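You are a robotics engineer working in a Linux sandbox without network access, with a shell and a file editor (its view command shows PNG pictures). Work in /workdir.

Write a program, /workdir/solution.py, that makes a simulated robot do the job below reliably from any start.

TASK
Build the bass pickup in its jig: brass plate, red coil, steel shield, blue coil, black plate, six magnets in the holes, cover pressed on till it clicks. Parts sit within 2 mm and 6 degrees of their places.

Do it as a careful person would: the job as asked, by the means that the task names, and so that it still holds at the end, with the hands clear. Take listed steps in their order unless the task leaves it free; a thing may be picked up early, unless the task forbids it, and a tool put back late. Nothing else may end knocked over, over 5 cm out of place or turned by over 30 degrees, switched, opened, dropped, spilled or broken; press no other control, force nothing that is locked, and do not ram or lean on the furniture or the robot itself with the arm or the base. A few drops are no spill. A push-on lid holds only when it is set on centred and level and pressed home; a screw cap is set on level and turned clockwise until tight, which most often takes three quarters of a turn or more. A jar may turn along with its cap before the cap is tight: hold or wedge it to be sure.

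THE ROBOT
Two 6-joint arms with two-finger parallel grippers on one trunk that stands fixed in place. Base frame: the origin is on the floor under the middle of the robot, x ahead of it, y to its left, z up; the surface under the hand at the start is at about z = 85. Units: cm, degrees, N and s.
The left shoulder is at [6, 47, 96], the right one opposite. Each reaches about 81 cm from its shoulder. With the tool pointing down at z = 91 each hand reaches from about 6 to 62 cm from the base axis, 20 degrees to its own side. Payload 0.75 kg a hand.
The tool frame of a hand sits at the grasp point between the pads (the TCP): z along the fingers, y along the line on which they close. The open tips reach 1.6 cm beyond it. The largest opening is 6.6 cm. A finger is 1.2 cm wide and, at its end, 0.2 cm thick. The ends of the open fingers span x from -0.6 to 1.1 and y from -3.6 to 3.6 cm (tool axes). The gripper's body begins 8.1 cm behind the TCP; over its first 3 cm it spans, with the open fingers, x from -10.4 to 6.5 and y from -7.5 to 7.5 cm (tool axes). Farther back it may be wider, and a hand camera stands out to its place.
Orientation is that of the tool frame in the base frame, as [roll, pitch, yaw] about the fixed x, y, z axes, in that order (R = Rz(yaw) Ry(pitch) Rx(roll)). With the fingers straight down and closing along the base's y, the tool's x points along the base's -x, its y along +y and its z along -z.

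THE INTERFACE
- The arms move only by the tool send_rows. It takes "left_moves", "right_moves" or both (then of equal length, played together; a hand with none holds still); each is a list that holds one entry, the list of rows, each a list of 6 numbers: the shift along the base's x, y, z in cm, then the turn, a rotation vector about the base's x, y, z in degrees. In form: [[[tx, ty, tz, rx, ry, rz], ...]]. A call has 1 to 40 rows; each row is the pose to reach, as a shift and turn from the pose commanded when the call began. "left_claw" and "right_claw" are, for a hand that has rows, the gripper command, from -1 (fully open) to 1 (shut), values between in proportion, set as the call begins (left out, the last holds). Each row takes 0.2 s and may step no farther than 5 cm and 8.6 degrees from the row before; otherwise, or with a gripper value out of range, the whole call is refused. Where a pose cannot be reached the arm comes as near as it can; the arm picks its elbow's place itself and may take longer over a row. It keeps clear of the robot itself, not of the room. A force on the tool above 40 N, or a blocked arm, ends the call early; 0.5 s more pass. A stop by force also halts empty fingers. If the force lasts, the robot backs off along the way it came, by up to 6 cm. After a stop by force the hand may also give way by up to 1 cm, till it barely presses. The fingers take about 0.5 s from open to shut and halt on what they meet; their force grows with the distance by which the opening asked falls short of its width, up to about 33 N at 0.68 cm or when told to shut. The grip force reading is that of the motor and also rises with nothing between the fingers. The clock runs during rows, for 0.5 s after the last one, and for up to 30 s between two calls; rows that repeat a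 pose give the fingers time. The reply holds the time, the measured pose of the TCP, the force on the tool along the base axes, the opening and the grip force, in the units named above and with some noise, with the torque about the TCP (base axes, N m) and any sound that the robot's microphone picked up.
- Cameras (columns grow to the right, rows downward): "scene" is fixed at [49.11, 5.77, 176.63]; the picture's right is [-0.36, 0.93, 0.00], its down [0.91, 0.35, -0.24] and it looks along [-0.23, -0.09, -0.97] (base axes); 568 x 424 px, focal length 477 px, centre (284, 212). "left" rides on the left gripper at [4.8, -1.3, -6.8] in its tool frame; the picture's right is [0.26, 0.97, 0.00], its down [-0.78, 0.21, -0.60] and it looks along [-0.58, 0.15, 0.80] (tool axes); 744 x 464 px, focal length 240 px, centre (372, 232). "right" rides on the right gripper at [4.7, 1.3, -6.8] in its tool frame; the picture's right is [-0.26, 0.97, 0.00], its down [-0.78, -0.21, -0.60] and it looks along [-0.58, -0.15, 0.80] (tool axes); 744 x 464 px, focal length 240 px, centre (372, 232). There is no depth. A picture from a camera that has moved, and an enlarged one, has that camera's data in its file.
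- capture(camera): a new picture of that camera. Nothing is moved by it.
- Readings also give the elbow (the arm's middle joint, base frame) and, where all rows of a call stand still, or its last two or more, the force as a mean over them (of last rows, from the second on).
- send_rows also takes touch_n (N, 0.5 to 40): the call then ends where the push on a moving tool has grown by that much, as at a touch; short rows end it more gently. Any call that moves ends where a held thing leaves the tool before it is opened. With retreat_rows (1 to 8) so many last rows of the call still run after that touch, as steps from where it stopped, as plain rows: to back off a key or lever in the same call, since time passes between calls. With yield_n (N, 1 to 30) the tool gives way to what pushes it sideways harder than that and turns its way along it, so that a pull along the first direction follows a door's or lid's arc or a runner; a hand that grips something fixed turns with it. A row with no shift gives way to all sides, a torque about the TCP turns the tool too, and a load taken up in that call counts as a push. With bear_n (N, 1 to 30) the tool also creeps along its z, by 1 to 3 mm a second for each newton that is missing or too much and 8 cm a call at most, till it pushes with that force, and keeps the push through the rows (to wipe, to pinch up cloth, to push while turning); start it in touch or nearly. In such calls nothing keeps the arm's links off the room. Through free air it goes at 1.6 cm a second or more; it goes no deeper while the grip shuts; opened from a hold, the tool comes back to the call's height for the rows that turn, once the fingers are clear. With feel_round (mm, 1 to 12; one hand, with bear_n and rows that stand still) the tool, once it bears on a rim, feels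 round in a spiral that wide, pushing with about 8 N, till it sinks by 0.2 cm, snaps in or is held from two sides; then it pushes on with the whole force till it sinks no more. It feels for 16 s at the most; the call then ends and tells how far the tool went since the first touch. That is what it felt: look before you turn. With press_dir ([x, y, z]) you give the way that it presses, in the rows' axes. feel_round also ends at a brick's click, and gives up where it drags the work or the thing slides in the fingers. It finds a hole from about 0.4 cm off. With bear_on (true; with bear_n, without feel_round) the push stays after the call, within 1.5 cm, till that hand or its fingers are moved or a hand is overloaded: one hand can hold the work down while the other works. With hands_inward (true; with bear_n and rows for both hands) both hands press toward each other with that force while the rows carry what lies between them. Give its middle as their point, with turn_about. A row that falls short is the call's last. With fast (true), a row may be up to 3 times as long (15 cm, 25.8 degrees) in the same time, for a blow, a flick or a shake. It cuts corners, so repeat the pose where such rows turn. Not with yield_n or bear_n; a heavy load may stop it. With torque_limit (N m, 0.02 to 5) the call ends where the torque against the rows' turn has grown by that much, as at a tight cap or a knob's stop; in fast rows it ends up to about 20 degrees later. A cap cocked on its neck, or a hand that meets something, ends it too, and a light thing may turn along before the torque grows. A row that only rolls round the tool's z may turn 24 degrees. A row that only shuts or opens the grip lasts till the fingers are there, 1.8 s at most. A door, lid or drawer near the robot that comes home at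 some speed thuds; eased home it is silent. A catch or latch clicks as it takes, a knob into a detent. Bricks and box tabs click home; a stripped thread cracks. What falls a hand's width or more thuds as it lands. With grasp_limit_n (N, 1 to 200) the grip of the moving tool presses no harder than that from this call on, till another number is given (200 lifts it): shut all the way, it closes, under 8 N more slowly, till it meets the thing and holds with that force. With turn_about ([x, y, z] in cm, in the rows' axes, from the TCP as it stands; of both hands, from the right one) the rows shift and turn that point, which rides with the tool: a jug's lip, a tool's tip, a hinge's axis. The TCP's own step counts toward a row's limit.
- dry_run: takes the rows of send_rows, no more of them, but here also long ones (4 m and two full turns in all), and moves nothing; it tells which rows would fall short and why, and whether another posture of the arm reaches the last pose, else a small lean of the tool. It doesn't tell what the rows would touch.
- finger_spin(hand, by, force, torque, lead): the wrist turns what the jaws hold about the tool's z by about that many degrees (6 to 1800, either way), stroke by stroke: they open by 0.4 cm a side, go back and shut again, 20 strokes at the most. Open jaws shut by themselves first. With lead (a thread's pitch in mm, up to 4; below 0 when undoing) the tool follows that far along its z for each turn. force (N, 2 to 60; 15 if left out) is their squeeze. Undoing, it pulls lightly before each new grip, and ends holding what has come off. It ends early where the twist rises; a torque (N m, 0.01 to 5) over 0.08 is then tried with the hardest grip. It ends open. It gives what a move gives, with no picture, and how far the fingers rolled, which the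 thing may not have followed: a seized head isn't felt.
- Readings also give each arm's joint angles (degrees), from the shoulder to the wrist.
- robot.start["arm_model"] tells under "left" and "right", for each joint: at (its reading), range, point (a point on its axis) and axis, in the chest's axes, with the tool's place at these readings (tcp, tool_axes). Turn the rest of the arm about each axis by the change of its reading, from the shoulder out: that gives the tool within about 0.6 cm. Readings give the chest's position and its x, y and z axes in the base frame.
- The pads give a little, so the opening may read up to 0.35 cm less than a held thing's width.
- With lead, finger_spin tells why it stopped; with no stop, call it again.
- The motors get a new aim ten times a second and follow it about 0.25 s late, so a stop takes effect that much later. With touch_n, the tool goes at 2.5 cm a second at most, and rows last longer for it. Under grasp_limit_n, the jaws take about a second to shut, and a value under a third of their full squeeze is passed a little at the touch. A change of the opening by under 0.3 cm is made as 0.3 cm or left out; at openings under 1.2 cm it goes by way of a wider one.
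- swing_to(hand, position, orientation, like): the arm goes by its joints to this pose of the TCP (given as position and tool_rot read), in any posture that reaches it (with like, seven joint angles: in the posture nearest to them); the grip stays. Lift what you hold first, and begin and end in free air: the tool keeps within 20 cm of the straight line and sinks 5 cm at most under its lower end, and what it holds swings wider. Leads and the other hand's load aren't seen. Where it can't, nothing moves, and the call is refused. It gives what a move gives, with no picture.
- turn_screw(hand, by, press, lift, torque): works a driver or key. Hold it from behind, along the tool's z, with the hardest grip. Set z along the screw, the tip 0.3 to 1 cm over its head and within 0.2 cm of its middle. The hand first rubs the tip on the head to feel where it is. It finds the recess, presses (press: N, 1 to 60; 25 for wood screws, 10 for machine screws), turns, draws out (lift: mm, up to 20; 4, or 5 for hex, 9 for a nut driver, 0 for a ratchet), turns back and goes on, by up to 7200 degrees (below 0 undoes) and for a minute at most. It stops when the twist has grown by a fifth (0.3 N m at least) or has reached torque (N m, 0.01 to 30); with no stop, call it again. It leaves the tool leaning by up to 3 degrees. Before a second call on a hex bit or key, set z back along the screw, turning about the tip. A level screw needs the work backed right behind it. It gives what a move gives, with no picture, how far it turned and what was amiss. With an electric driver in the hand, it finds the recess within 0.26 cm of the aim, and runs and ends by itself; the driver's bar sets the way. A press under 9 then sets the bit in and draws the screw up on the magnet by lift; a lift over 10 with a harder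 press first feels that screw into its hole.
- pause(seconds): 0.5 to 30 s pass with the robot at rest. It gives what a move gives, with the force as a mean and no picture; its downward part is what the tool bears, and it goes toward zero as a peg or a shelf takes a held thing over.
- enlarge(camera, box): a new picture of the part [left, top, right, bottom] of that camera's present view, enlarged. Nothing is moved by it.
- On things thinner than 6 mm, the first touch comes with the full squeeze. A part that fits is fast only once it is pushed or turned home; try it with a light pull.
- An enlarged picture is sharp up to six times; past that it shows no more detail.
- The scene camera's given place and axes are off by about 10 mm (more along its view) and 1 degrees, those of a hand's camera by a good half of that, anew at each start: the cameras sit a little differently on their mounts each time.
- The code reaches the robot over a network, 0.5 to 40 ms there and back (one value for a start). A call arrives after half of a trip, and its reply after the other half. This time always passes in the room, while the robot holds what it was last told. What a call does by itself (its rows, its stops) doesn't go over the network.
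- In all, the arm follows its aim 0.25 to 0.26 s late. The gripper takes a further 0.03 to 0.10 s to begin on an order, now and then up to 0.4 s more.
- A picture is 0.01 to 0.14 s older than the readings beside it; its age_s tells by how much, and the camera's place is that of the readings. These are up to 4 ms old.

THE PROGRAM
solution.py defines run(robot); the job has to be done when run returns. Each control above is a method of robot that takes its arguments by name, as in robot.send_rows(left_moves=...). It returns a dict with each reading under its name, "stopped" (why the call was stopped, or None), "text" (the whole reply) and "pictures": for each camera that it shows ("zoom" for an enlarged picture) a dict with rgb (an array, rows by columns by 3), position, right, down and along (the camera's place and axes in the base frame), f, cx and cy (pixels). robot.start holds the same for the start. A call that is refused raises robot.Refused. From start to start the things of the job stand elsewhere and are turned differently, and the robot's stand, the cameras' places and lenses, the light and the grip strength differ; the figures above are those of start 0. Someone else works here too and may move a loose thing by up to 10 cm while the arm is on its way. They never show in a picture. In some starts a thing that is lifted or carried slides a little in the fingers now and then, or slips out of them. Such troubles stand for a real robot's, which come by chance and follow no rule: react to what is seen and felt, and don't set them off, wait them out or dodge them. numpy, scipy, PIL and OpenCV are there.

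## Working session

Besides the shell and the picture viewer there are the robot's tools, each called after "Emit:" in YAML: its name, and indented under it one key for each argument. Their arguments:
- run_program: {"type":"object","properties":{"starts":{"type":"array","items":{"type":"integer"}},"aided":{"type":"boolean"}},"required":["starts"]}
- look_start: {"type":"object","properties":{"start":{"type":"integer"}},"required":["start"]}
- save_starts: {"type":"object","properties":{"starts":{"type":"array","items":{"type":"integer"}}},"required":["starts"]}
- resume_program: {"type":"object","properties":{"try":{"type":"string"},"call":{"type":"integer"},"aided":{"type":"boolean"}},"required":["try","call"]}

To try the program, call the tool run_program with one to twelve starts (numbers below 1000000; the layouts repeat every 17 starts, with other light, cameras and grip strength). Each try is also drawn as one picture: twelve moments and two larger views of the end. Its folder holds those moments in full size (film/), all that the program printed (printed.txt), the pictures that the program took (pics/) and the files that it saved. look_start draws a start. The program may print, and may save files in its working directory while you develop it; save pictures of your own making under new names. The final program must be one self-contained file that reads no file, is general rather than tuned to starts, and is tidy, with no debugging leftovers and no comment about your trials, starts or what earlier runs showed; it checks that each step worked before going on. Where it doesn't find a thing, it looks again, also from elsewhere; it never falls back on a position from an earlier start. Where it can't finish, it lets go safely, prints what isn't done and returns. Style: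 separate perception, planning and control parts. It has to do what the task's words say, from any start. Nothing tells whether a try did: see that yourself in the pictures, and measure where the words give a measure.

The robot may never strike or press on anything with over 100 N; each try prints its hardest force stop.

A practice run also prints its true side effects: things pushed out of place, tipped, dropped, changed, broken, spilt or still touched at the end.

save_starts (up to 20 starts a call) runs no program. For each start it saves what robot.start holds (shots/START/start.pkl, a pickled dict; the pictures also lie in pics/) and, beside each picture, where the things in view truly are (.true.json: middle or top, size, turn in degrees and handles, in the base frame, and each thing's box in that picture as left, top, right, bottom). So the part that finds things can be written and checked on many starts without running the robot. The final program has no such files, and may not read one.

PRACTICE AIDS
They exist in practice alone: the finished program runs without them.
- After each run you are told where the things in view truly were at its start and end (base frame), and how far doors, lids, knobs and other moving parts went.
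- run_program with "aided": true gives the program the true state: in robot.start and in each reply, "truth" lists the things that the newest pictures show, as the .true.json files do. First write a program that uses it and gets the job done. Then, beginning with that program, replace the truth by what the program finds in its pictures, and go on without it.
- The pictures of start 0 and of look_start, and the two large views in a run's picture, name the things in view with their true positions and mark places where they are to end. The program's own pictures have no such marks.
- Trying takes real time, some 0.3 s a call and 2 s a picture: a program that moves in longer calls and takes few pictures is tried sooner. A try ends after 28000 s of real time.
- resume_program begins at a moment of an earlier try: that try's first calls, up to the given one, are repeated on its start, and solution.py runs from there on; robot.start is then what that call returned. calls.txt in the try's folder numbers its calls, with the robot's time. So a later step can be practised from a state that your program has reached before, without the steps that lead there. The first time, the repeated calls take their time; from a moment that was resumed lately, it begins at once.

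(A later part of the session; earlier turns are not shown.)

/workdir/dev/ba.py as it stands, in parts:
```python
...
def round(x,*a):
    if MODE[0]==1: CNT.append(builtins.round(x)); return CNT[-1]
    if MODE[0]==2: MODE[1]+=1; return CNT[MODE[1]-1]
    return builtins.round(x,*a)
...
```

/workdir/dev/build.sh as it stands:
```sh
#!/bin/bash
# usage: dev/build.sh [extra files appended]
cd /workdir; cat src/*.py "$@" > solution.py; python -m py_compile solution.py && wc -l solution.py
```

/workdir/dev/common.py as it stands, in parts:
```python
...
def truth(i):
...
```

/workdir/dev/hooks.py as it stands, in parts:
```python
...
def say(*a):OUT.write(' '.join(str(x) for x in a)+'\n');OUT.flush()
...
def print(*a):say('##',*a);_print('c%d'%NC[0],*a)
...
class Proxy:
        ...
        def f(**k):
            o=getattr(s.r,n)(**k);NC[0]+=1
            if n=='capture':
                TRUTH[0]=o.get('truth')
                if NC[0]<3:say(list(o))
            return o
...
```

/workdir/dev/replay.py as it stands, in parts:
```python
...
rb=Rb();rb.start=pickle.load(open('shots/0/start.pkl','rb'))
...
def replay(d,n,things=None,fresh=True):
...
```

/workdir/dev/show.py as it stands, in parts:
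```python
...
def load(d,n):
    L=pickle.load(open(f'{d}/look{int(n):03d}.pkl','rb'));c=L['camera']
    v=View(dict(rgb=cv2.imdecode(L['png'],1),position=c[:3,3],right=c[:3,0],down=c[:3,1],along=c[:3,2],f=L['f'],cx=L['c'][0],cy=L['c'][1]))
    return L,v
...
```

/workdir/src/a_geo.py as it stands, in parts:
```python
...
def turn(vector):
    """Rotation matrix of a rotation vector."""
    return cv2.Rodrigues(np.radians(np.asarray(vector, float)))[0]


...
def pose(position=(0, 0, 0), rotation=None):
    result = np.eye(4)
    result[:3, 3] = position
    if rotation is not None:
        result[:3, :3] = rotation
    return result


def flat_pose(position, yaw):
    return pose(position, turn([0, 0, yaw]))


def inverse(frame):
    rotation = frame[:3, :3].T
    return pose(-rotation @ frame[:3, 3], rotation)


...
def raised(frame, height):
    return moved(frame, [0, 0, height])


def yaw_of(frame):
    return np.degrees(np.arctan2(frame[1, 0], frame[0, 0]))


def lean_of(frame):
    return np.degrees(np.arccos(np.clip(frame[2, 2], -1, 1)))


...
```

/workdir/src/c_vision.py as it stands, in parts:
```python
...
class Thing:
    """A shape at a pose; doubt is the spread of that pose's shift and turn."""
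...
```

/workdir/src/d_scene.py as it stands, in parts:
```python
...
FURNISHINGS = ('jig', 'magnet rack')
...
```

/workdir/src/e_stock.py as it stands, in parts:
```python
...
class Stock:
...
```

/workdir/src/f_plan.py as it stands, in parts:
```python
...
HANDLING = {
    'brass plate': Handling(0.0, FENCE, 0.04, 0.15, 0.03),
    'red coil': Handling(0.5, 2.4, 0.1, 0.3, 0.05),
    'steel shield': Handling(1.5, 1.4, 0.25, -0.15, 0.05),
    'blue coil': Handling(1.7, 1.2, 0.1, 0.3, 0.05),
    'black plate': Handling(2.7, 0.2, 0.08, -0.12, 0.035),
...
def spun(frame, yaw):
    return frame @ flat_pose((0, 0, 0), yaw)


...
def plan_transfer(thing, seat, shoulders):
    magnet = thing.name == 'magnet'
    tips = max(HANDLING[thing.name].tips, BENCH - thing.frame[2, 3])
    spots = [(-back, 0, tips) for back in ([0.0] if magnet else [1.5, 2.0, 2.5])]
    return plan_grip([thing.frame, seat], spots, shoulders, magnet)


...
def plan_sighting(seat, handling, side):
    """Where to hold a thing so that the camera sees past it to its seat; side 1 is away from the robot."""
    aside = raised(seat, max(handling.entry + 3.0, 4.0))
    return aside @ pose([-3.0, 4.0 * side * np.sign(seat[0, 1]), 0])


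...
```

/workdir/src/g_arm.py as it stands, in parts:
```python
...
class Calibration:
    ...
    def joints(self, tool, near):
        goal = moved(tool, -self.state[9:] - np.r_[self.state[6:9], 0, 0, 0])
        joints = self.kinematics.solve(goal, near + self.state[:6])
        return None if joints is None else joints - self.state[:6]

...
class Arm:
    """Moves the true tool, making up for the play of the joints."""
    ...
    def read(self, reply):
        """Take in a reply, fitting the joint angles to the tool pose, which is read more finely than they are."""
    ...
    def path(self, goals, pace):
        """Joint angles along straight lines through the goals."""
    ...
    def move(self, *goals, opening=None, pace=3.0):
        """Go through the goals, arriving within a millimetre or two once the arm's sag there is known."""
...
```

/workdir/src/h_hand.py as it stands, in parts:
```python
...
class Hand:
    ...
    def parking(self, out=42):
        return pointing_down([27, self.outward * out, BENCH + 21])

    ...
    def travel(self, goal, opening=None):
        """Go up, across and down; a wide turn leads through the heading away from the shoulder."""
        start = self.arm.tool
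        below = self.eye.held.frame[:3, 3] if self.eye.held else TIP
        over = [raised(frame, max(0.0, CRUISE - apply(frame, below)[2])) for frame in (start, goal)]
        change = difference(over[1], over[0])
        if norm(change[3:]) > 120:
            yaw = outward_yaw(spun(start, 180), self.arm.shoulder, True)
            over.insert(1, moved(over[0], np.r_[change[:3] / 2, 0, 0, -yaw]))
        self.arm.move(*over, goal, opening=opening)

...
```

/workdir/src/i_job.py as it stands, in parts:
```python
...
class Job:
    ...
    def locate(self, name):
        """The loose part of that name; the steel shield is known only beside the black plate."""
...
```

View /workdir/dev/a.png

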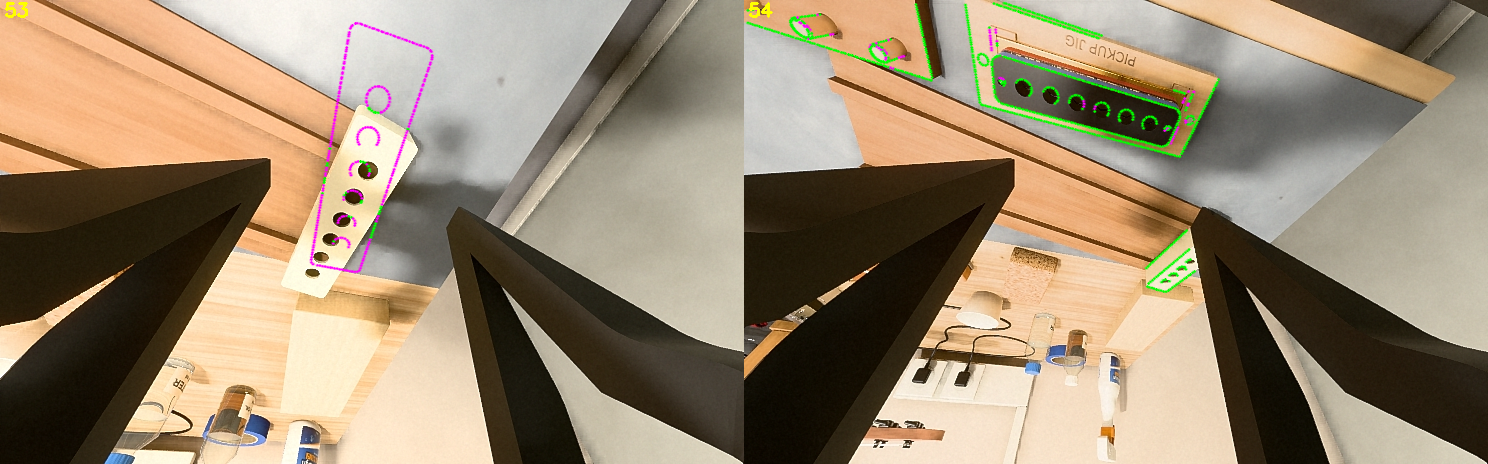

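```bash
cd /workdir && cat > dev/t43.py <<'E'
# offline reachability of whole transfers from random poses
exec(open('dev/replay.py').read().split("if __name__")[0]);exec(src('h','i'))
import collections
def fake(self,*goals,opening=None,pace=3.):
    p=self.path(goals,pace);self.joints=p[-1];self.worst=max(getattr(self,'worst',0),np.abs(np.diff(p,axis=0)).max())
Arm.move=fake
rng=np.random.default_rng(0);S=Stock();H={s:Hand(rb,s,S) for s in('left','right')};cnt=collections.Counter()
for i in range(17):
    T={t.name:t for t in truth(i)}
    if 'jig' not in T:
        jx={}
    row=np.mean([T[n].frame[:3,3] for n in T if n not in('magnet','magnet rack','jig')],axis=0)
    jig=flat_pose([round((row[0]-13.2-29.6)/5)*5+29.6,row[1]+rng.uniform(-5,5),86.4],90)
    for k in range(25):
        name=rng.choice(['brass plate','red coil','cover','black plate'])
        t=Thing(name,flat_pose(T.get(name,T['magnet']).frame[:3,3]+[rng.uniform(-8,4),rng.uniform(-6,6),0],rng.uniform(0,180))) if name in T else None
        if not t:continue
        seat=raised(jig,HANDLING[name].level);stage='plan'
        try:
            g=plan_transfer(t,seat,{s:h.arm.shoulder for s,h in H.items()});h=H[g.side];h.eye.held=None;h.arm.worst=0
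            h.arm.read(rb.start);h.arm.move(h.parking());f=spun(t.frame,g.take_yaw);seat=spun(seat,g.seat_yaw)
            stage='take';h.travel(raised(f@g.hold,6));h.arm.move(f@g.hold);h.eye.held=Thing(name,inverse(g.hold))
            stage='sight';h.travel(plan_sighting(seat,HANDLING[name],1)@g.hold);h.travel(raised(seat,3)@g.hold);h.arm.move(seat@g.hold)
            stage='back';h.travel(raised(f@g.hold,5));h.eye.held=None;stage='park';h.travel(h.parking());cnt['ok']+=1
            if h.arm.worst>20:cnt['jerky']+=1
        except Trouble as e:
            cnt[stage]+=1
            if cnt[stage]<4:print(i,name,t.frame[:3,3],round(yaw_of(t.frame)),stage,e,g.side,round(yaw_of(f)),round(yaw_of(seat)),round(180-lean_of(g.hold)))
print(cnt)
E
python dev/t43.py; sed -i 's/np.r_\[change\[:3\] \/ 2, 0, 0, -yaw\]/np.r_[change[:3] \/ 2, 0, 0, yaw]/' src/h_hand.py; python dev/t43.py
```

```text
0 cover [48.66 18.8  86.3 ] 56 sight the left hand cannot get there left 56 -90 0
0 cover [44.7  23.18 86.3 ] 41 sight the left hand cannot get there left 41 -90 0
0 red coil [ 47.68 -12.29  86.3 ] 150 sight the right hand cannot get there right -30 90 8
3 red coil [ 49.82 -11.33  86.3 ] 127 park the right hand cannot get there right 127 90 0
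3 cover [47.4  17.15 86.3 ] 59 park the left hand cannot get there left -121 -90 0
5 black plate [37.4  -8.83 86.3 ] 128 park the right hand cannot get there right 128 90 0
Counter({'ok': 374, 'sight': 32, 'park': 19})
Counter({'ok': 425})
```

```bash
cd /workdir
cat > dev/x_move.py <<'E'

# ---- experiment: make the beliefs wrong, as if things had been moved ----
import random
_inst=Job.install;N=[0];RNG=[None]
def _shift(things,d,yaw):
    c=np.mean([t.frame[:3,3] for t in things],axis=0);M=pose(c+[*d,0],turn([0,0,yaw]))@pose(-c)
    for t in things:t.frame=M@t.frame
    say('SHIFT',[t.name for t in things],d,yaw);SUM.append(' [M]')
def _install(self,name,along):
    S=self.stock
    if RNG[0] is None:RNG[0]=random.Random(int(1e4*abs(self.hands['left'].arm.joints.sum())));self.locate(name)
    R=RNG[0];k=13-len(self.to_do)
    if k>=N[0]:
        N[0]=k+1;d=R.uniform(1.5,8)*turn([0,0,R.uniform(0,360)])[0,:2];yaw=R.uniform(-20,20)
        parts=[t for t in S.named.values() if t.name not in FURNISHINGS]
        if k==0:_shift(parts,R.choice([np.array([0,6.4]),np.array([0,-6.4]),d]),R.choice([0,0,yaw/2]))
        if k==2:_shift(parts,R.choice([np.array([0,6.2]),d]),R.choice([0,yaw/2]))
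        if k==3:_shift([S.named[name]],d,yaw)
        if k in(5,7):_shift([S.named['magnet rack']]+S.magnets,R.choice([d,d,np.array([0,4.]),np.array([0,-4.])]),R.choice([0,yaw]))
    _inst(self,name,along)
Job.install=_install
E
dev/build.sh dev/hooks.py dev/x_move.py
```

```text
1884 solution.py
```

Emit:
run_program:
  starts: [88,89,90,91,92,93,94,95]
  aided: true

```text
start 88: the program ran to its end; ended at 1345 s after 959 calls; force stops 0; side effects: none; picture: runs/025_start88/film.png
truly, at the start (base frame, cm): brass plate middle [47.4, 5.8, 87.7], turned 1.0 degrees; red coil middle [47.6, -7.0, 86.8], turned 1.0 degrees; steel shield middle [47.7, -13.2, 86.4], turned 1.0 degrees; blue coil middle [47.4, 12.2, 86.8], turned 1.0 degrees; black plate middle [47.5, -0.8, 86.4], turned 1.0 degrees; pole magnet middle [32.2, -9.9, 86.9], turned -81.0 degrees; pole magnet middle [32.8, -13.8, 86.9], turned -81.0 degrees; pole magnet middle [33.4, -17.8, 86.9], turned -81.0 degrees; pole magnet middle [36.0, -9.3, 86.9], turned -81.0 degrees; pole magnet middle [36.6, -13.3, 86.9], turned -81.0 degrees; pole magnet middle [37.2, -17.2, 86.9], turned -81.0 degrees; pickup cover middle [47.3, 18.8, 87.6], turned 1.0 degrees; magnet rack middle [34.7, -13.6, 85.7], turned -81.0 degrees; pickup parts rack middle [47.5, 2.6, 85.6], turned -89.0 degrees; sanding block middle [63.0, 4.0, 86.5], turned -10.0 degrees; felt buffing block middle [63.0, -8.0, 86.5], turned -78.0 degrees
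truly, at the end (base frame, cm): brass plate middle [34.6, 9.0, 87.8], turned -90.0 degrees; red coil middle [34.7, 9.0, 87.4], turned 90.0 degrees; steel shield middle [34.6, 9.0, 88.0], turned 90.0 degrees; blue coil middle [34.7, 10.7, 88.6], turned -90.0 degrees; black plate middle [34.7, 9.0, 89.2], turned 90.0 degrees; pole magnet middle [34.7, 13.2, 88.3], turned -63.0 degrees; pole magnet middle [34.6, 9.8, 88.3], turned -80.0 degrees; pole magnet middle [35.6, -8.7, 86.9], turned -163.0 degrees; pole magnet middle [34.6, 11.5, 88.3], turned -65.0 degrees; pickup cover middle [47.2, 19.7, 87.6], turned 0.0 degrees; magnet rack middle [34.6, -13.9, 85.7], turned -82.0 degrees
c37 Trying again, as the fingers do not get down beside the brass plate.
c41 Trying again, as the brass plate is not where it was.
c151 Trying again, as the steel shield is not where it was.
c268 Trying again, as the magnet is not where it was.
c296 Trying again, as the jig is not seen where it should be.
c332 Trying again, as the jig is not seen where it should be.
c442 Trying again, as the magnet does not go into its place.
c469 Trying again, as the magnet is not where it was.
c590 Trying again, as the magnet is not where it was.
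c604 Trying again, as the magnet is not where it was.
c691 Trying again, as the magnet does not go into its place.
c715 Trying again, as the magnet is not where it was.
c718 Trying again, as the magnet is not where it was.
c944 Trying again, as the magnet is not where it was.
c946 Trying again, as the magnet is not where it was.
c948 Trying again, as the magnet is not where it was.
c950 Trying again, as the magnet is not where it was.
c952 Trying again, as the magnet is not where it was.
c954 Trying again, as the magnet is not where it was.
c956 Trying again, as the magnet is not where it was.
c958 Trying again, as the magnet is not where it was.
c958 Giving up, as 8 attempts at one step failed. Not done: magnet, cover, pressing the cover home.
 [M] bra:wxo red:o [M] ste:o [M] blu:o bla:o! [M] mag: mag: mag:xxxxxx mag:xxo mag:xo!!!! [M] mag:xxxxxx mag:xxxxxo!!!! mag:xxxxo mag:o

start 89: the program ran to its end; ended at 655 s after 334 calls; force stops 0; side effects: none; picture: runs/025_start89/film.png
truly, at the start (base frame, cm): brass plate middle [47.5, 6.2, 87.7], turned -2.0 degrees; red coil middle [47.0, -6.5, 86.8], turned -2.0 degrees; steel shield middle [46.8, -12.7, 86.4], turned -2.0 degrees; blue coil middle [47.7, 12.6, 86.8], turned -2.0 degrees; black plate middle [47.2, -0.3, 86.4], turned -2.0 degrees; pole magnet middle [31.4, -19.5, 86.9], turned -94.0 degrees; pole magnet middle [31.2, -23.5, 86.9], turned -94.0 degrees; pole magnet middle [30.9, -27.5, 86.9], turned -94.0 degrees; pole magnet middle [35.2, -19.7, 86.9], turned -94.0 degrees; pole magnet middle [35.0, -23.7, 86.9], turned -94.0 degrees; pole magnet middle [34.7, -27.7, 86.9], turned -94.0 degrees; pickup cover middle [48.0, 19.2, 87.6], turned -2.0 degrees; magnet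 rack middle [33.1, -23.6, 85.7], turned -94.0 degrees; pickup parts rack middle [47.4, 3.1, 85.6], turned -92.0 degrees; felt buffing block middle [63.0, -18.0, 86.5], turned -78.0 degrees; sanding block middle [63.0, -6.0, 86.5], turned -10.0 degrees
truly, at the end (base frame, cm): brass plate middle [34.6, -1.0, 87.8], turned -90.0 degrees; red coil middle [34.6, -1.0, 87.4], turned 90.0 degrees; steel shield middle [34.9, -2.3, 88.0], turned 89.0 degrees; blue coil middle [47.7, 12.6, 86.8], turned -2.0 degrees; black plate middle [47.2, -0.3, 86.4], turned -2.0 degrees; pole magnet middle [31.4, -19.5, 86.9], turned -94.0 degrees; pole magnet middle [31.2, -23.5, 86.9], turned -94.0 degrees; pole magnet middle [30.9, -27.5, 86.9], turned -94.0 degrees; pole magnet middle [35.2, -19.7, 86.9], turned -94.0 degrees; pole magnet middle [35.0, -23.7, 86.9], turned -94.0 degrees; pole magnet middle [34.7, -27.7, 86.9], turned -94.0 degrees; pickup cover middle [48.0, 19.2, 87.6], turned -2.0 degrees; magnet rack middle [33.1, -23.6, 85.7], turned -94.0 degrees; wax tin lid middle [65.0, -28.0, 87.9], turned -90.0 degrees; wax tin middle [65.0, -28.0, 86.4], turned -90.0 degrees
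c25 Trying again, as the brass plate is not where it was.
c171 Trying again, as the steel shield did not settle in its place.
c187 Trying again, as the right hand was stopped: stopped in row 3 (right hand): the held thing left the tool; the commanded pose is now the measured one.
c213 Trying again, as the steel shield is not to be found.
c237 Trying again, as the steel shield is not to be found.
c261 Trying again, as the steel shield is not to be found.
c285 Trying again, as the steel shield is not to be found.
c309 Trying again, as the steel shield is not to be found.
c333 Trying again, as the steel shield is not to be found.
c333 Giving up, as 8 attempts at one step failed. Not done: steel shield, blue coil, black plate, magnet, magnet, magnet, magnet, magnet, magnet, cover, pressing the cover home.
 [M] bra:o red:o [M] ste:xo!!!!!

start 90: the program ran to its end; ended at 705 s after 478 calls; force stops 0; side effects: none; picture: runs/025_start90/film.png
truly, at the start (base frame, cm): brass plate middle [42.4, 1.9, 87.7], turned -1.0 degrees; red coil middle [42.2, -10.9, 86.8], turned -1.0 degrees; steel shield middle [42.1, -17.1, 86.4], turned -1.0 degrees; blue coil middle [42.5, 8.3, 86.8], turned -1.0 degrees; black plate middle [42.3, -4.7, 86.4], turned -1.0 degrees; pole magnet middle [28.1, -16.1, 86.9], turned -105.0 degrees; pole magnet middle [27.1, -19.9, 86.9], turned -105.0 degrees; pole magnet middle [26.0, -23.8, 86.9], turned -105.0 degrees; pole magnet middle [31.8, -17.0, 86.9], turned -105.0 degrees; pole magnet middle [30.7, -20.9, 86.9], turned -105.0 degrees; pole magnet middle [29.7, -24.8, 86.9], turned -105.0 degrees; pickup cover middle [42.6, 14.9, 87.6], turned -1.0 degrees; magnet rack middle [28.9, -20.4, 85.7], turned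 -105.0 degrees; pickup parts rack middle [42.3, -1.3, 85.6], turned -91.0 degrees; felt buffing block middle [58.0, -18.0, 86.5], turned -78.0 degrees; wax tin lid middle [60.0, -28.0, 87.9], turned -90.0 degrees
truly, at the end (base frame, cm): brass plate middle [29.6, -1.0, 87.8], turned -90.0 degrees; black plate middle [29.7, -1.0, 89.2], turned 90.0 degrees; pole magnet middle [29.7, 3.3, 88.3], turned -94.0 degrees; pole magnet middle [29.7, -1.8, 88.3], turned -92.0 degrees; pole magnet middle [29.6, -5.2, 88.3], turned -91.0 degrees; pole magnet middle [29.6, 1.6, 88.3], turned -96.0 degrees; pole magnet middle [29.6, -3.5, 88.3], turned -99.0 degrees; pole magnet middle [29.6, -0.1, 88.3], turned -84.0 degrees; pickup cover middle [29.6, -1.0, 88.3], turned -90.0 degrees; magnet rack middle [28.7, -20.9, 85.7], turned -104.0 degrees; wax tin lid middle [60.0, -28.0, 87.9], turned -90.0 degrees; wax tin middle [60.0, -28.0, 86.4], turned -90.0 degrees
c25 Trying again, as the brass plate is not where it was.
c116 Trying again, as the steel shield is not where it was.
c160 Trying again, as the blue coil is not where it was.
c229 Trying again, as the magnet is not where it was.
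c330 Trying again, as the magnet is not where it was.
c343 Trying again, as the magnet is not where it was.
c475 The pickup is built.
 [M] bra:o red:o [M] ste:o [M] blu:o bla:o [M] mag:o mag:o [M] mag:o mag:o mag:o mag:o cov:o

start 91: the program ran to its end; ended at 689 s after 475 calls; force stops 0; side effects: none; picture: runs/025_start91/film.png
truly, at the start (base frame, cm): brass plate middle [47.4, 0.6, 87.7], turned -1.0 degrees; red coil middle [47.1, -12.2, 86.8], turned -1.0 degrees; steel shield middle [47.0, -18.4, 86.4], turned -1.0 degrees; blue coil middle [47.5, 7.0, 86.8], turned -1.0 degrees; black plate middle [47.2, -6.0, 86.4], turned -1.0 degrees; pole magnet middle [33.1, -14.3, 86.9], turned -97.0 degrees; pole magnet middle [32.6, -18.2, 86.9], turned -97.0 degrees; pole magnet middle [32.1, -22.2, 86.9], turned -97.0 degrees; pole magnet middle [36.9, -14.7, 86.9], turned -97.0 degrees; pole magnet middle [36.4, -18.7, 86.9], turned -97.0 degrees; pole magnet middle [35.9, -22.7, 86.9], turned -97.0 degrees; pickup cover middle [47.6, 13.6, 87.6], turned -1.0 degrees; magnet rack middle [34.5, -18.5, 85.7], turned -97.0 degrees; pickup parts rack middle [47.3, -2.6, 85.6], turned -91.0 degrees; sanding block middle [63.0, -6.0, 86.5], turned -10.0 degrees; felt buffing block middle [63.0, -18.0, 86.5], turned -78.0 degrees
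truly, at the end (base frame, cm): brass plate middle [34.6, -1.0, 87.8], turned -90.0 degrees; black plate middle [34.6, -0.9, 89.2], turned 90.0 degrees; pole magnet middle [34.6, 3.3, 88.3], turned -58.0 degrees; pole magnet middle [34.6, -1.8, 88.3], turned -79.0 degrees; pole magnet middle [34.6, -0.1, 88.3], turned -79.0 degrees; pole magnet middle [34.6, 1.6, 88.3], turned -77.0 degrees; pole magnet middle [34.6, -3.5, 88.3], turned -87.0 degrees; pole magnet middle [34.6, -5.2, 88.3], turned -84.0 degrees; pickup cover middle [34.6, -1.0, 88.3], turned -90.0 degrees; magnet rack middle [34.2, -19.1, 85.7], turned -96.0 degrees; wax tin lid middle [65.0, -28.0, 87.9], turned -90.0 degrees; wax tin middle [65.0, -28.0, 86.4], turned -90.0 degrees
c27 Trying again, as the brass plate is not where it was.
c111 Trying again, as the steel shield is not where it was.
c217 Trying again, as the magnet is not where it was.
c321 Trying again, as the magnet is not where it was.
c334 Trying again, as the magnet is not where it was.
c472 The pickup is built.
 [M] bra:o red:o [M] ste:o [M] blu:o bla:o [M] mag:o mag:o [M] mag:o mag:o mag:o mag:o cov:o

start 92: the program ran to its end; ended at 737 s after 528 calls; force stops 0; side effects: none; picture: runs/025_start92/film.png
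truly, at the start (base frame, cm): brass plate middle [42.8, 16.9, 87.7], turned 2.0 degrees; red coil middle [43.2, 4.1, 86.8], turned 2.0 degrees; steel shield middle [43.5, -2.1, 86.4], turned 2.0 degrees; blue coil middle [42.6, 23.3, 86.8], turned 2.0 degrees; black plate middle [43.0, 10.3, 86.4], turned 2.0 degrees; pole magnet middle [27.4, -8.0, 86.9], turned -89.0 degrees; pole magnet middle [27.5, -12.0, 86.9], turned -89.0 degrees; pole magnet middle [27.5, -16.0, 86.9], turned -89.0 degrees; pole magnet middle [31.2, -7.9, 86.9], turned -89.0 degrees; pole magnet middle [31.3, -11.9, 86.9], turned -89.0 degrees; pole magnet middle [31.3, -15.9, 86.9], turned -89.0 degrees; pickup cover middle [42.4, 29.9, 87.6], turned 2.0 degrees; magnet rack middle [29.4, -12.0, 85.7], turned -89.0 degrees; pickup parts rack middle [42.9, 13.7, 85.6], turned -88.0 degrees; felt buffing block middle [58.0, -8.0, 86.5], turned -78.0 degrees; sanding block middle [58.0, 4.0, 86.5], turned -10.0 degrees
truly, at the end (base frame, cm): black plate middle [29.6, 9.0, 89.2], turned -90.0 degrees; pole magnet middle [29.6, 11.5, 88.3], turned -85.0 degrees; pole magnet middle [29.6, 4.7, 88.3], turned -84.0 degrees; pole magnet middle [29.6, 8.1, 88.3], turned -74.0 degrees; pole magnet middle [29.6, 13.2, 88.3], turned -78.0 degrees; pole magnet middle [29.6, 6.4, 88.3], turned -59.0 degrees; pole magnet middle [29.6, 9.8, 88.3], turned -75.0 degrees; pickup cover middle [29.6, 9.0, 88.3], turned -90.0 degrees; pickup parts rack middle [42.9, 13.7, 85.6], turned -88.0 degrees; magnet rack middle [29.2, -12.3, 85.7], turned -89.0 degrees
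c25 Trying again, as the brass plate is not where it was.
c110 Trying again, as the left hand was stopped: stopped in row 6 (left hand): the held thing left the tool; the commanded pose is now the measured one.
c163 Trying again, as the steel shield is not where it was.
c284 Trying again, as the magnet is not where it was.
c414 Trying again, as the magnet is not where it was.
c427 Trying again, as the magnet is not where it was.
c429 Trying again, as the magnet is not where it was.
c525 The pickup is built.
 [M] bra:wxo!! red:o [M] ste:xo [M] blu:o bla:o [M] mag:o mag:o [M] mag:o mag:o mag:o mag:o cov:o

start 93: the program ran to its end; ended at 718 s after 497 calls; force stops 0; side effects: none; picture: runs/025_start93/film.png
truly, at the start (base frame, cm): brass plate middle [47.4, 6.8, 87.7], turned 0.0 degrees; red coil middle [47.3, -6.0, 86.8], turned 0.0 degrees; steel shield middle [47.3, -12.2, 86.4], turned 0.0 degrees; blue coil middle [47.4, 13.2, 86.8], turned 0.0 degrees; black plate middle [47.3, 0.2, 86.4], turned 0.0 degrees; pole magnet middle [32.5, -3.9, 86.9], turned -94.0 degrees; pole magnet middle [32.2, -7.9, 86.9], turned -94.0 degrees; pole magnet middle [31.9, -11.9, 86.9], turned -94.0 degrees; pole magnet middle [36.3, -4.2, 86.9], turned -94.0 degrees; pole magnet middle [36.0, -8.2, 86.9], turned -94.0 degrees; pole magnet middle [35.7, -12.2, 86.9], turned -94.0 degrees; pickup cover middle [47.5, 19.8, 87.6], turned 0.0 degrees; magnet rack middle [34.1, -8.1, 85.7], turned -94.0 degrees; pickup parts rack middle [47.4, 3.6, 85.6], turned -90.0 degrees; felt buffing block middle [63.0, -8.0, 86.5], turned -78.0 degrees; wax tin lid middle [65.0, -18.0, 87.9], turned -90.0 degrees
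truly, at the end (base frame, cm): brass plate middle [34.6, 9.0, 87.8], turned -90.0 degrees; black plate middle [34.6, 9.0, 89.2], turned -90.0 degrees; pole magnet middle [34.7, 11.5, 88.3], turned -84.0 degrees; pole magnet middle [34.6, 8.1, 88.3], turned -81.0 degrees; pole magnet middle [34.6, 9.8, 88.3], turned -82.0 degrees; pole magnet middle [34.6, 13.2, 88.3], turned -83.0 degrees; pole magnet middle [34.6, 6.4, 88.3], turned -87.0 degrees; pole magnet middle [34.6, 4.7, 88.3], turned -82.0 degrees; pickup cover middle [34.6, 9.0, 88.3], turned -89.0 degrees; magnet rack middle [34.0, -8.1, 85.7], turned -95.0 degrees
c25 Trying again, as the brass plate is not where it was.
c101 Trying again, as the steel shield is not where it was.
c151 Trying again, as the blue coil is not where it was.
c260 Trying again, as the magnet is not where it was.
c274 Trying again, as the magnet is not where it was.
c347 Trying again, as the magnet is not where it was.
c361 Trying again, as the magnet is not where it was.
c494 The pickup is built.
 [M] bra:o red:o [M] ste:o [M] blu:o bla:o [M] mag:o mag:o [M] mag:xo mag:o mag:o mag:o cov:o

start 94: the program ran to its end; ended at 703 s after 475 calls; force stops 0; side effects: none; picture: runs/025_start94/film.png
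truly, at the start (base frame, cm): brass plate middle [47.8, 8.0, 87.7], turned -1.0 degrees; red coil middle [47.6, -4.8, 86.8], turned -1.0 degrees; steel shield middle [47.5, -11.0, 86.4], turned -1.0 degrees; blue coil middle [47.9, 14.4, 86.8], turned -1.0 degrees; black plate middle [47.7, 1.4, 86.4], turned -1.0 degrees; pole magnet middle [32.2, -6.1, 86.9], turned -91.0 degrees; pole magnet middle [32.1, -10.1, 86.9], turned -91.0 degrees; pole magnet middle [32.0, -14.1, 86.9], turned -91.0 degrees; pole magnet middle [36.0, -6.2, 86.9], turned -91.0 degrees; pole magnet middle [35.9, -10.2, 86.9], turned -91.0 degrees; pole magnet middle [35.8, -14.2, 86.9], turned -91.0 degrees; pickup cover middle [48.0, 21.0, 87.6], turned -1.0 degrees; magnet rack middle [34.0, -10.2, 85.7], turned -91.0 degrees; pickup parts rack middle [47.7, 4.8, 85.6], turned -91.0 degrees; felt buffing block middle [63.0, -8.0, 86.5], turned -78.0 degrees; sanding block middle [63.0, 4.0, 86.5], turned -10.0 degrees
truly, at the end (base frame, cm): brass plate middle [34.6, 9.0, 87.8], turned -90.0 degrees; black plate middle [34.6, 9.0, 89.2], turned -90.0 degrees; pole magnet middle [34.6, 13.2, 88.3], turned -82.0 degrees; pole magnet middle [34.6, 11.5, 88.3], turned -70.0 degrees; pole magnet middle [34.7, 6.4, 88.3], turned -79.0 degrees; pole magnet middle [34.6, 9.8, 88.3], turned -85.0 degrees; pole magnet middle [34.6, 8.1, 88.3], turned -79.0 degrees; pole magnet middle [34.7, 4.7, 88.3], turned -78.0 degrees; pickup cover middle [34.6, 9.0, 88.3], turned -90.0 degrees; magnet rack middle [34.0, -10.1, 85.7], turned -92.0 degrees
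c25 Trying again, as the brass plate is not where it was.
c106 Trying again, as the steel shield is not where it was.
c147 Trying again, as the blue coil is not where it was.
c253 Trying again, as the magnet is not where it was.
c294 Trying again, as the magnet is not where it was.
c308 Trying again, as the magnet is not where it was.
c472 The pickup is built.
 [M] bra:wo red:o [M] ste:o [M] blu:o bla:o [M] mag:o mag:o [M] mag:o mag:o mag:o mag:o cov:o

start 95: the program ran to its end; ended at 723 s after 526 calls; force stops 0; side effects: none; picture: runs/025_start95/film.png
truly, at the start (base frame, cm): brass plate middle [53.0, -1.3, 87.7], turned -3.0 degrees; red coil middle [52.4, -14.1, 86.8], turned -3.0 degrees; steel shield middle [52.1, -20.3, 86.4], turned -3.0 degrees; blue coil middle [53.3, 5.1, 86.8], turned -3.0 degrees; black plate middle [52.7, -7.9, 86.4], turned -3.0 degrees; pole magnet middle [37.2, -16.1, 86.9], turned -96.0 degrees; pole magnet middle [36.8, -20.0, 86.9], turned -96.0 degrees; pole magnet middle [36.3, -24.0, 86.9], turned -96.0 degrees; pole magnet middle [41.0, -16.5, 86.9], turned -96.0 degrees; pole magnet middle [40.5, -20.5, 86.9], turned -96.0 degrees; pole magnet middle [40.1, -24.4, 86.9], turned -96.0 degrees; pickup cover middle [53.6, 11.7, 87.6], turned -3.0 degrees; magnet rack middle [38.7, -20.2, 85.7], turned -96.0 degrees; pickup parts rack middle [52.8, -4.5, 85.6], turned -93.0 degrees; felt buffing block middle [68.0, -18.0, 86.5], turned -78.0 degrees; sanding block middle [68.0, -6.0, 86.5], turned -10.0 degrees
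truly, at the end (base frame, cm): brass plate middle [39.6, -1.0, 87.8], turned 90.0 degrees; black plate middle [39.7, -1.0, 89.2], turned 90.0 degrees; pole magnet middle [39.6, 3.3, 88.3], turned -83.0 degrees; pole magnet middle [39.7, -1.8, 88.3], turned -84.0 degrees; pole magnet middle [39.7, -3.5, 88.3], turned -81.0 degrees; pole magnet middle [39.6, 1.6, 88.3], turned -83.0 degrees; pole magnet middle [39.6, -0.1, 88.3], turned -76.0 degrees; pole magnet middle [39.6, -5.2, 88.3], turned -78.0 degrees; pickup cover middle [39.6, -1.0, 88.3], turned -90.0 degrees; magnet rack middle [38.5, -20.5, 85.7], turned -96.0 degrees
c24 Trying again, as the brass plate is not where it was.
c102 Trying again, as the steel shield is not where it was.
c144 Trying again, as the blue coil is not where it was.
c237 Trying again, as the magnet is not where it was.
c381 Trying again, as the magnet is not where it was.
c394 Trying again, as the magnet is not where it was.
c396 Trying again, as the magnet is not where it was.
c425 Trying again, as the magnet is not where it was.
c523 The pickup is built.
 [M] bra:o red:o [M] ste:o [M] blu:xo bla:o [M] mag:o mag:xxo [M] mag:o mag:o mag:o mag:o cov:o
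```

```bash
cd /workdir && grep -A42 "SHIFT \['blue" runs/025_start88/trace.txt | cut -c1-190; echo; grep -A60 "SHIFT \['cover', 'blue coil', 'black\|SHIFT \['cover', 'blue coil', 'steel" runs/025_start89/trace.txt | cut -c1-190
```

```text
SHIFT ['blue coil'] [6.01 0.12] 3.7845168828139393
== take blue coil left tilt 12 c198 t=328
  L42 c200 l ok=1 d=[-0.09 -0.   -0.04  0.07  0.02  0.49] blu:1610/17 moved [0. 0. 0. 0. 0. 0.]
  closer blue coil 1735/50 [-0.97 -0.11  0.    0.    0.   -3.45]
  settle 0.25 n=1 [ 0.12 -0.08  0.01  0.08 -0.14  0.28] 
  L43 c203 l ok=1 d=[-0.01 -0.   -0.    0.03 -0.24 -0.12] blu:2030/68 moved [-1.69 -0.06  0.    0.    0.   -0.14]
  closer blue coil 2030/68 [0. 0. 0. 0. 0. 0.]
  settle 0.15 n=2 [ 0.05  0.04 -0.08 -0.1  -0.22  0.25] 
  sink n=1 [ 0.03  0.09  0.04  0.09 -0.01  0.39] 
  sink n=3 [-0.    0.   -0.02  0.29  0.21  0.52] 
  sink n=0 [-0.    0.   -0.02  0.29  0.21  0.52] 
  shut: opening 2.58 force 33.2
== insert   c211 t=348
  L44 c213 l ok=1 d=[ 0.03  0.11 -0.03  0.29 -0.08 -0.12] jig:297/83 bra:197/59 held 1955/79 [ 1.64  0.   -0.39  0.23  0.08 -0.01]
  L45 c215 l ok=1 d=[ 0.   -0.02  0.01 -0.07 -0.08 -0.04] jig:165/94 held 1952/79 [-0.   -0.    0.01  0.32 -0.14 -0.03]
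  settle 0.25 n=1 [-0.08  0.03 -0.13  0.09  0.37 -0.06] 
  settle 0.15 n=1 [-0.02 -0.01 -0.02  0.16  0.46 -0.11] 
  L46 c218 l ok=1 d=[-0.   -0.   -0.02  0.05 -0.03  0.02] jig:167/96 held 1952/79 [ 0.   -0.   -0.   -0.02 -0.01 -0.01]
  settle 0.05 n=3 [-0.01  0.02  0.05 -0.26  0.17  0.14] 
  sink n=3 [ 0.04  0.01  0.04  0.13  0.5  -0.14] 
  L47 c225 l ok=1 d=[ 0.    0.01  0.04  0.11 -0.1  -0.01] jig:410/96 held 1952/78 [-0.    0.   -0.    0.    0.02  0.  ]
=> enter [0.01 0.  ] 
  sink n=2 [ 0.06  0.01 -0.03 -0.06  0.51  0.19] 
  L48 c229 l ok=1 d=[ 0.01 -0.   -0.02 -0.   -0.05  0.01] jig:450/94 blu:2107/79 bra:268/29 moved [-0.07 -0.02  0.08  0.38  0.37 -0.28]
=> inspect True [-0.05 -0.08  0.    0.   -0.   -0.48]
== take black plate right tilt 30 c232 t=375
  L49 c234 r ok=1 d=[-0.05  0.04  0.02 -0.01 -0.06 -0.05] bla:677/94 moved [ 0.03 -0.02 -0.    0.    0.    0.22]
  settle 0.25 n=1 [-0.08 -0.06 -0.23 -1.04  0.71 -0.14] 
  L50 c237 r ok=1 d=[ 0.01 -0.    0.    0.01 -0.01  0.03] bla:840/88 moved [-0.01 -0.   -0.    0.   -0.   -0.03]
  settle 0.15 n=1 [ 0.05  0.05  0.01 -1.5   0.91 -0.03] 
  sink n=0 [ 0.05  0.05  0.06 -1.5   0.91 -0.03] 
  sink n=2 [ 0.01  0.02 -0.02 -1.72  1.02 -0.37] 
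  sink n=0 [ 0.01  0.02 -0.02 -1.72  1.02 -0.37] 
  shut: opening 2.58 force 32.7
== insert   c242 t=389
  L51 c244 r ok=1 d=[ 0.1  -0.02 -0.14  0.16  0.63 -0.12] jig:317/92 bra:257/49 blu:932/57 held 737/87 [-0.08 -0.09  0.04 -0.26  0.12 -0.15]
  L52 c246 r ok=1 d=[-0.14 -0.03  0.11 -0.39 -1.07  0.14] jig:343/89 bra:371/53 blu:392/19 held 737/76 [ 0.   -0.   -0.    0.04  0.   -0.01]
  settle 0.25 n=2 [-0.04  0.04  0.13  0.16  0.17 -0.2 ] 
  settle 0.15 n=1 [-0.07  0.06  0.06 -0.07  0.23  0.2 ] 
  L53 c250 r ok=1 d=[ 0.    0.03 -0.01  0.03  0.18  0.08] jig:382/85 bra:211/49 blu:107/18 held 742/76 [-0.    0.   -0.01  0.03 -0.01  0.  ]
  settle 0.035 n=7 [ 0.04 -0.03 -0.05  0.23 -0.4   0.  ] 
  sink n=1 [ 0.02 -0.02  0.04 -0.   -0.29 -0.15] 
  L54 c259 r ok=1 d=[ 0.01 -0.03  0.01 -0.05  0.04 -0.05] jig:499/84 bra:214/55 held 745/81 [-0.    0.   -0.   -0.   -0.05  0.02]

SHIFT ['cover', 'blue coil', 'black plate', 'steel shield'] [ 5.28 -1.48] 0
== take steel shield right tilt 2 c113 t=206
  L29 c115 r ok=1 d=[ 0.04 -1.04 -0.02 -0.38 -0.43 -0.26] ste:772/64 moved [-1.65  0.19 -0.   -0.   -0.   -0.18]
  closer steel shield 762/76 [-0.   -0.01 -0.06 -0.2   1.3  -0.11]
  settle 0.25 n=1 [-0.01  0.09  0.33  0.16 -0.25  0.02] 
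  L30 c118 r ok=1 d=[ 0.03 -0.2  -0.02  0.02  0.05 -0.2 ] ste:897/74 moved [-1.74  0.1   0.07 -1.2  -1.66 -0.08]
  closer steel shield 897/74 [0. 0. 0. 0. 0. 0.]
  settle 0.15 n=1 [ 0.   -0.04 -0.04  0.26 -3.66  0.19] 
  sink n=0 [ 0.   -0.04  0.01  0.26 -3.66  0.19] 
  sink n=2 [-0.02  0.05  0.06  0.13 -3.54  0.23] 
  sink n=0 [-0.02  0.05  0.06  0.13 -3.54  0.23] 
  shut: opening 2.59 force 30.9
== insert   c123 t=223
  L31 c125 r ok=1 d=[ 0.08  0.16  0.08  0.44  0.31 -0.04] bla:262/21 jig:355/88 held 867/53 [ 0.08 -0.05  0.05 -0.15 -0.52  0.05]
  L32 c127 r ok=1 d=[ 0.05  0.02 -0.    0.11  0.26  0.01] bla:650/20 jig:226/64 held 865/60 [ 0.   -0.   -0.   -0.22  0.1  -0.03]
  settle 0.25 n=1 [ 0.07  0.24  0.18  0.07 -0.36 -0.24] 
  settle 0.15 n=1 [ 0.02  0.02  0.   -0.53 -0.   -0.3 ] 
  L33 c130 r ok=1 d=[-0.01 -0.    0.05 -0.75  0.32  0.13] bla:562/21 jig:454/80 held 862/63 [-0.01  0.01 -0.01  0.05  0.02  0.01]
  settle 0.05 n=5 [-0.01  0.01 -0.05 -0.05 -0.05 -0.45] B
  sink n=2 [ 0.04  0.03 -0.01 -0.27  0.19 -0.58] 
  L34 c138 r ok=1 d=[-0.05  0.03 -0.03 -0.25 -0.51 -0.15] bla:550/22 jig:472/72 bra:268/50 held 837/72 [ 0.02  0.    0.05 -0.64  4.46  0.02]
=> enter [-0.55  0.39] 
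  L35 c141 r ok=0 d=[0. 0. 0. 0. 0. 0.] bla:470/49 jig:260/47 held 840/59 [ 0.   -0.   -0.   -0.1  -0.05  0.01]
  settle 0.25 n=1 [ 0.22 -0.06 -0.07  0.24  0.09  0.13] 
  settle 0.15 n=1 [-0.04  0.1  -0.05 -0.24  0.01  0.1 ] 
  L36 c144 r ok=1 d=[ 0.05 -0.64 -0.   -0.52  0.48 -0.13] bla:465/34 jig:477/67 held 835/63 [ 0.    0.01  0.   -0.3  -0.02 -0.01]
  settle 0.05 n=2 [ 0.02 -0.01 -0.   -0.98  0.01 -0.01] 
  sink n=3 [-0.05 -0.01 -0.02 -1.43  0.25  0.11] 
  L37 c150 r ok=1 d=[-0.1  -0.43 -0.05 -0.01 -1.42 -0.01] bla:515/51 jig:462/76 bra:163/42 held 832/56 [-0.    0.   -0.    0.12  0.04  0.02]
=> enter [ 0.13 -0.17] 
  sink n=2 [-0.02  0.29  0.1  -0.91  1.56  0.24] 
  L38 c154 r ok=1 d=[0.05 0.67 0.05 0.38 1.07 0.23] bla:572/20 jig:523/51 ste:867/94 bra:585/39 moved [ 0.01 -1.33  0.06 -0.19  0.09 -0.15]
=> inspect False [ 0.01 -1.33  0.06 -0.19  0.09 -0.15]
  L39 c158 r ok=1 d=[ 0.02  0.18 -0.    0.39  0.04  0.03] blu:157/59 bla:507/27 jig:624/92 ste:785/93 moved [ 0.01 -1.02  0.09  0.05 -0.12  0.  ]
=> inspect False [ 0.01 -1.02  0.09  0.05 -0.12  0.  ]
  L40 c160 r ok=1 d=[ 0.06 -0.05 -0.06  0.21 -0.19  0.19] bla:257/31 jig:440/92 ste:475/96 moved [ 0.02 -0.97  0.01  0.36  0.14  0.05]
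=> inspect False [ 0.02 -0.97  0.01  0.36  0.14  0.05]
  L41 c162 r ok=1 d=[-0.    0.03  0.03 -0.18  0.14 -0.1 ] bla:172/18 jig:620/94 ste:517/83 moved [ 0.04  0.72  0.01 -0.77  0.02 -0.1 ]
=> inspect False [ 0.04  0.72  0.01 -0.77  0.02 -0.1 ]
== press    c163 t=273
  L42 c165 l ok=1 d=[-0.03  0.07  0.03  0.25 -0.21 -0.09] bla:555/16 jig:466/79 bra:606/51
  settle 0.1 n=3 [-0.04  0.02  0.06 -1.24 -1.08  0.13] 
  !! c169 6 None 
  L43 c171 l ok=1 d=[-0.06  0.02 -0.08  0.02 -0.06 -0.1 ] bla:502/13 jig:437/81 ste:652/75 bra:578/31 moved [ 0.08 -1.15  0.09  0.39  0.02  0.58]
=> inspect False [ 0.08 -1.15  0.09  0.39  0.02  0.58]
## Trying again, as the steel shield did not settle in its place.
== take steel shield right tilt 0 c174 t=294
  L44 c176 r ok=1 d=[ 0.02 -0.01  0.04 -0.02 -0.01  0.16] bla:402/23 jig:766/89 ste:785/89 moved [ 0.01 -0.02 -0.01  0.09  0.19 -0.34]
  settle 0.25 n=2 [-0.08 -0.04  0.12  0.75 -0.13  0.09] 
  L45 c180 r ok=1 d=[-0.02 -0.02  0.02 -0.05 -0.19  0.11] bla:367/18 jig:730/91 ste:922/89 moved [-0.01 -0.01 -0.01 -0.14 -0.13 -0.14]
  settle 0.15 n=1 [ 0.01 -0.06 -0.1   0.58 -0.05 -0.27] 
  sink n=1 [ 0.05  0.04  0.08  0.73 -0.12 -0.2 ] 
  sink n=2 [ 0.03  0.06  0.21  0.49  0.02 -0.22] 
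  settle 0.25 n=1 [-0.01 -0.01  0.14  0.68 -0.09 -0.2 ] 
  sink n=0 [-0.01 -0.01 -0.01  0.68 -0.09 -0.2 ] 
  shut: opening 2.59 force 30.6
  !! c187  stopped in row 3 (right hand): the held thing left the tool; the commanded pose is now the measured one stopped in row 3 (right hand): the held thing left the tool; the commanded 
## Trying again, as the right hand was stopped: stopped in row 3 (right hand): the held thing left the tool; the commanded pose is now the measured one.
== survey c189 t=313
  L46 c193 l ok=0 d=[0. 0. 0. 0. 0. 0.] cov:248/12 blu:445/42 bla:270/10 jig:503/73 bra:331/51 red:1422/29
  L47 c195 l ok=0 d=[0. 0. 0. 0. 0. 0.] cov:165/3 blu:597/43 bla:230/16 jig:515/86 bra:386/40 red:670/34
```

```bash
cd /workdir && cat > dev/an42.py <<'E'
import pickle,glob,numpy as np,collections
R=collections.defaultdict(list)
for d in glob.glob('runs/021_*')+glob.glob('runs/019_*')+glob.glob('runs/020_start5[5689]'):
    for f in sorted(glob.glob(d+'/look*.pkl'))[6:]:
        L=pickle.load(open(f,'rb'))
        for (n,_),(seen,sup),lo in zip(L['post'],L['sup'],L.get('loose',[])):
            if lo and seen>200:R[n].append((sup,seen,d[-7:],L['n']))
for n,v in R.items():
    v.sort();print(n,len(v),np.percentile([x[0] for x in v],[1,5,50]).round(2),[(round(a,2),int(b),c,e) for a,b,c,e in v[:4]])
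E
python dev/an42.py
```

```text
blue coil 221 [0.76 0.8  0.89] [(np.float64(0.74), 1182, 'start52', 37), (np.float64(0.76), 1475, 'start52', 36), (np.float64(0.76), 357, 'start62', 13), (np.float64(0.76), 1505, 'start52', 31)]
red coil 102 [0.74 0.8  0.89] [(np.float64(0.71), 570, 'start53', 31), (np.float64(0.74), 1742, 'start56', 19), (np.float64(0.77), 232, 'start65', 7), (np.float64(0.79), 1437, 'start56', 13)]
brass plate 38 [0.6  0.61 0.72] [(np.float64(0.6), 1053, 'start62', 12), (np.float64(0.6), 1049, 'start53', 72), (np.float64(0.61), 779, 'start53', 67), (np.float64(0.62), 953, 'start48', 10)]
black plate 504 [0.7  0.79 0.92] [(np.float64(0.67), 325, 'start64', 8), (np.float64(0.68), 372, 'start53', 63), (np.float64(0.68), 207, 'start64', 29), (np.float64(0.68), 335, 'start48', 7)]
steel shield 117 [0.76 0.81 0.93] [(np.float64(0.48), 327, 'start61', 7), (np.float64(0.75), 352, 'start61', 8), (np.float64(0.79), 747, 'start59', 32), (np.float64(0.8), 627, 'start62', 26)]
cover 225 [0.75 0.81 0.94] [(np.float64(0.72), 233, 'start55', 34), (np.float64(0.73), 812, 'start52', 57), (np.float64(0.75), 471, 'start61', 8), (np.float64(0.76), 768, 'start52', 58)]
magnet rack 279 [0.84 0.89 0.96] [(np.float64(0.81), 357, 'start63', 71), (np.float64(0.84), 220, 'start64', 85), (np.float64(0.84), 205, 'start53', 147), (np.float64(0.85), 242, 'start53', 72)]
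magnet 45 [0.62 0.68 0.81] [(np.float64(0.58), 208, 'start61', 43), (np.float64(0.68), 231, 'start52', 76), (np.float64(0.68), 210, 'start52', 82), (np.float64(0.7), 205, 'start52', 70)]
```

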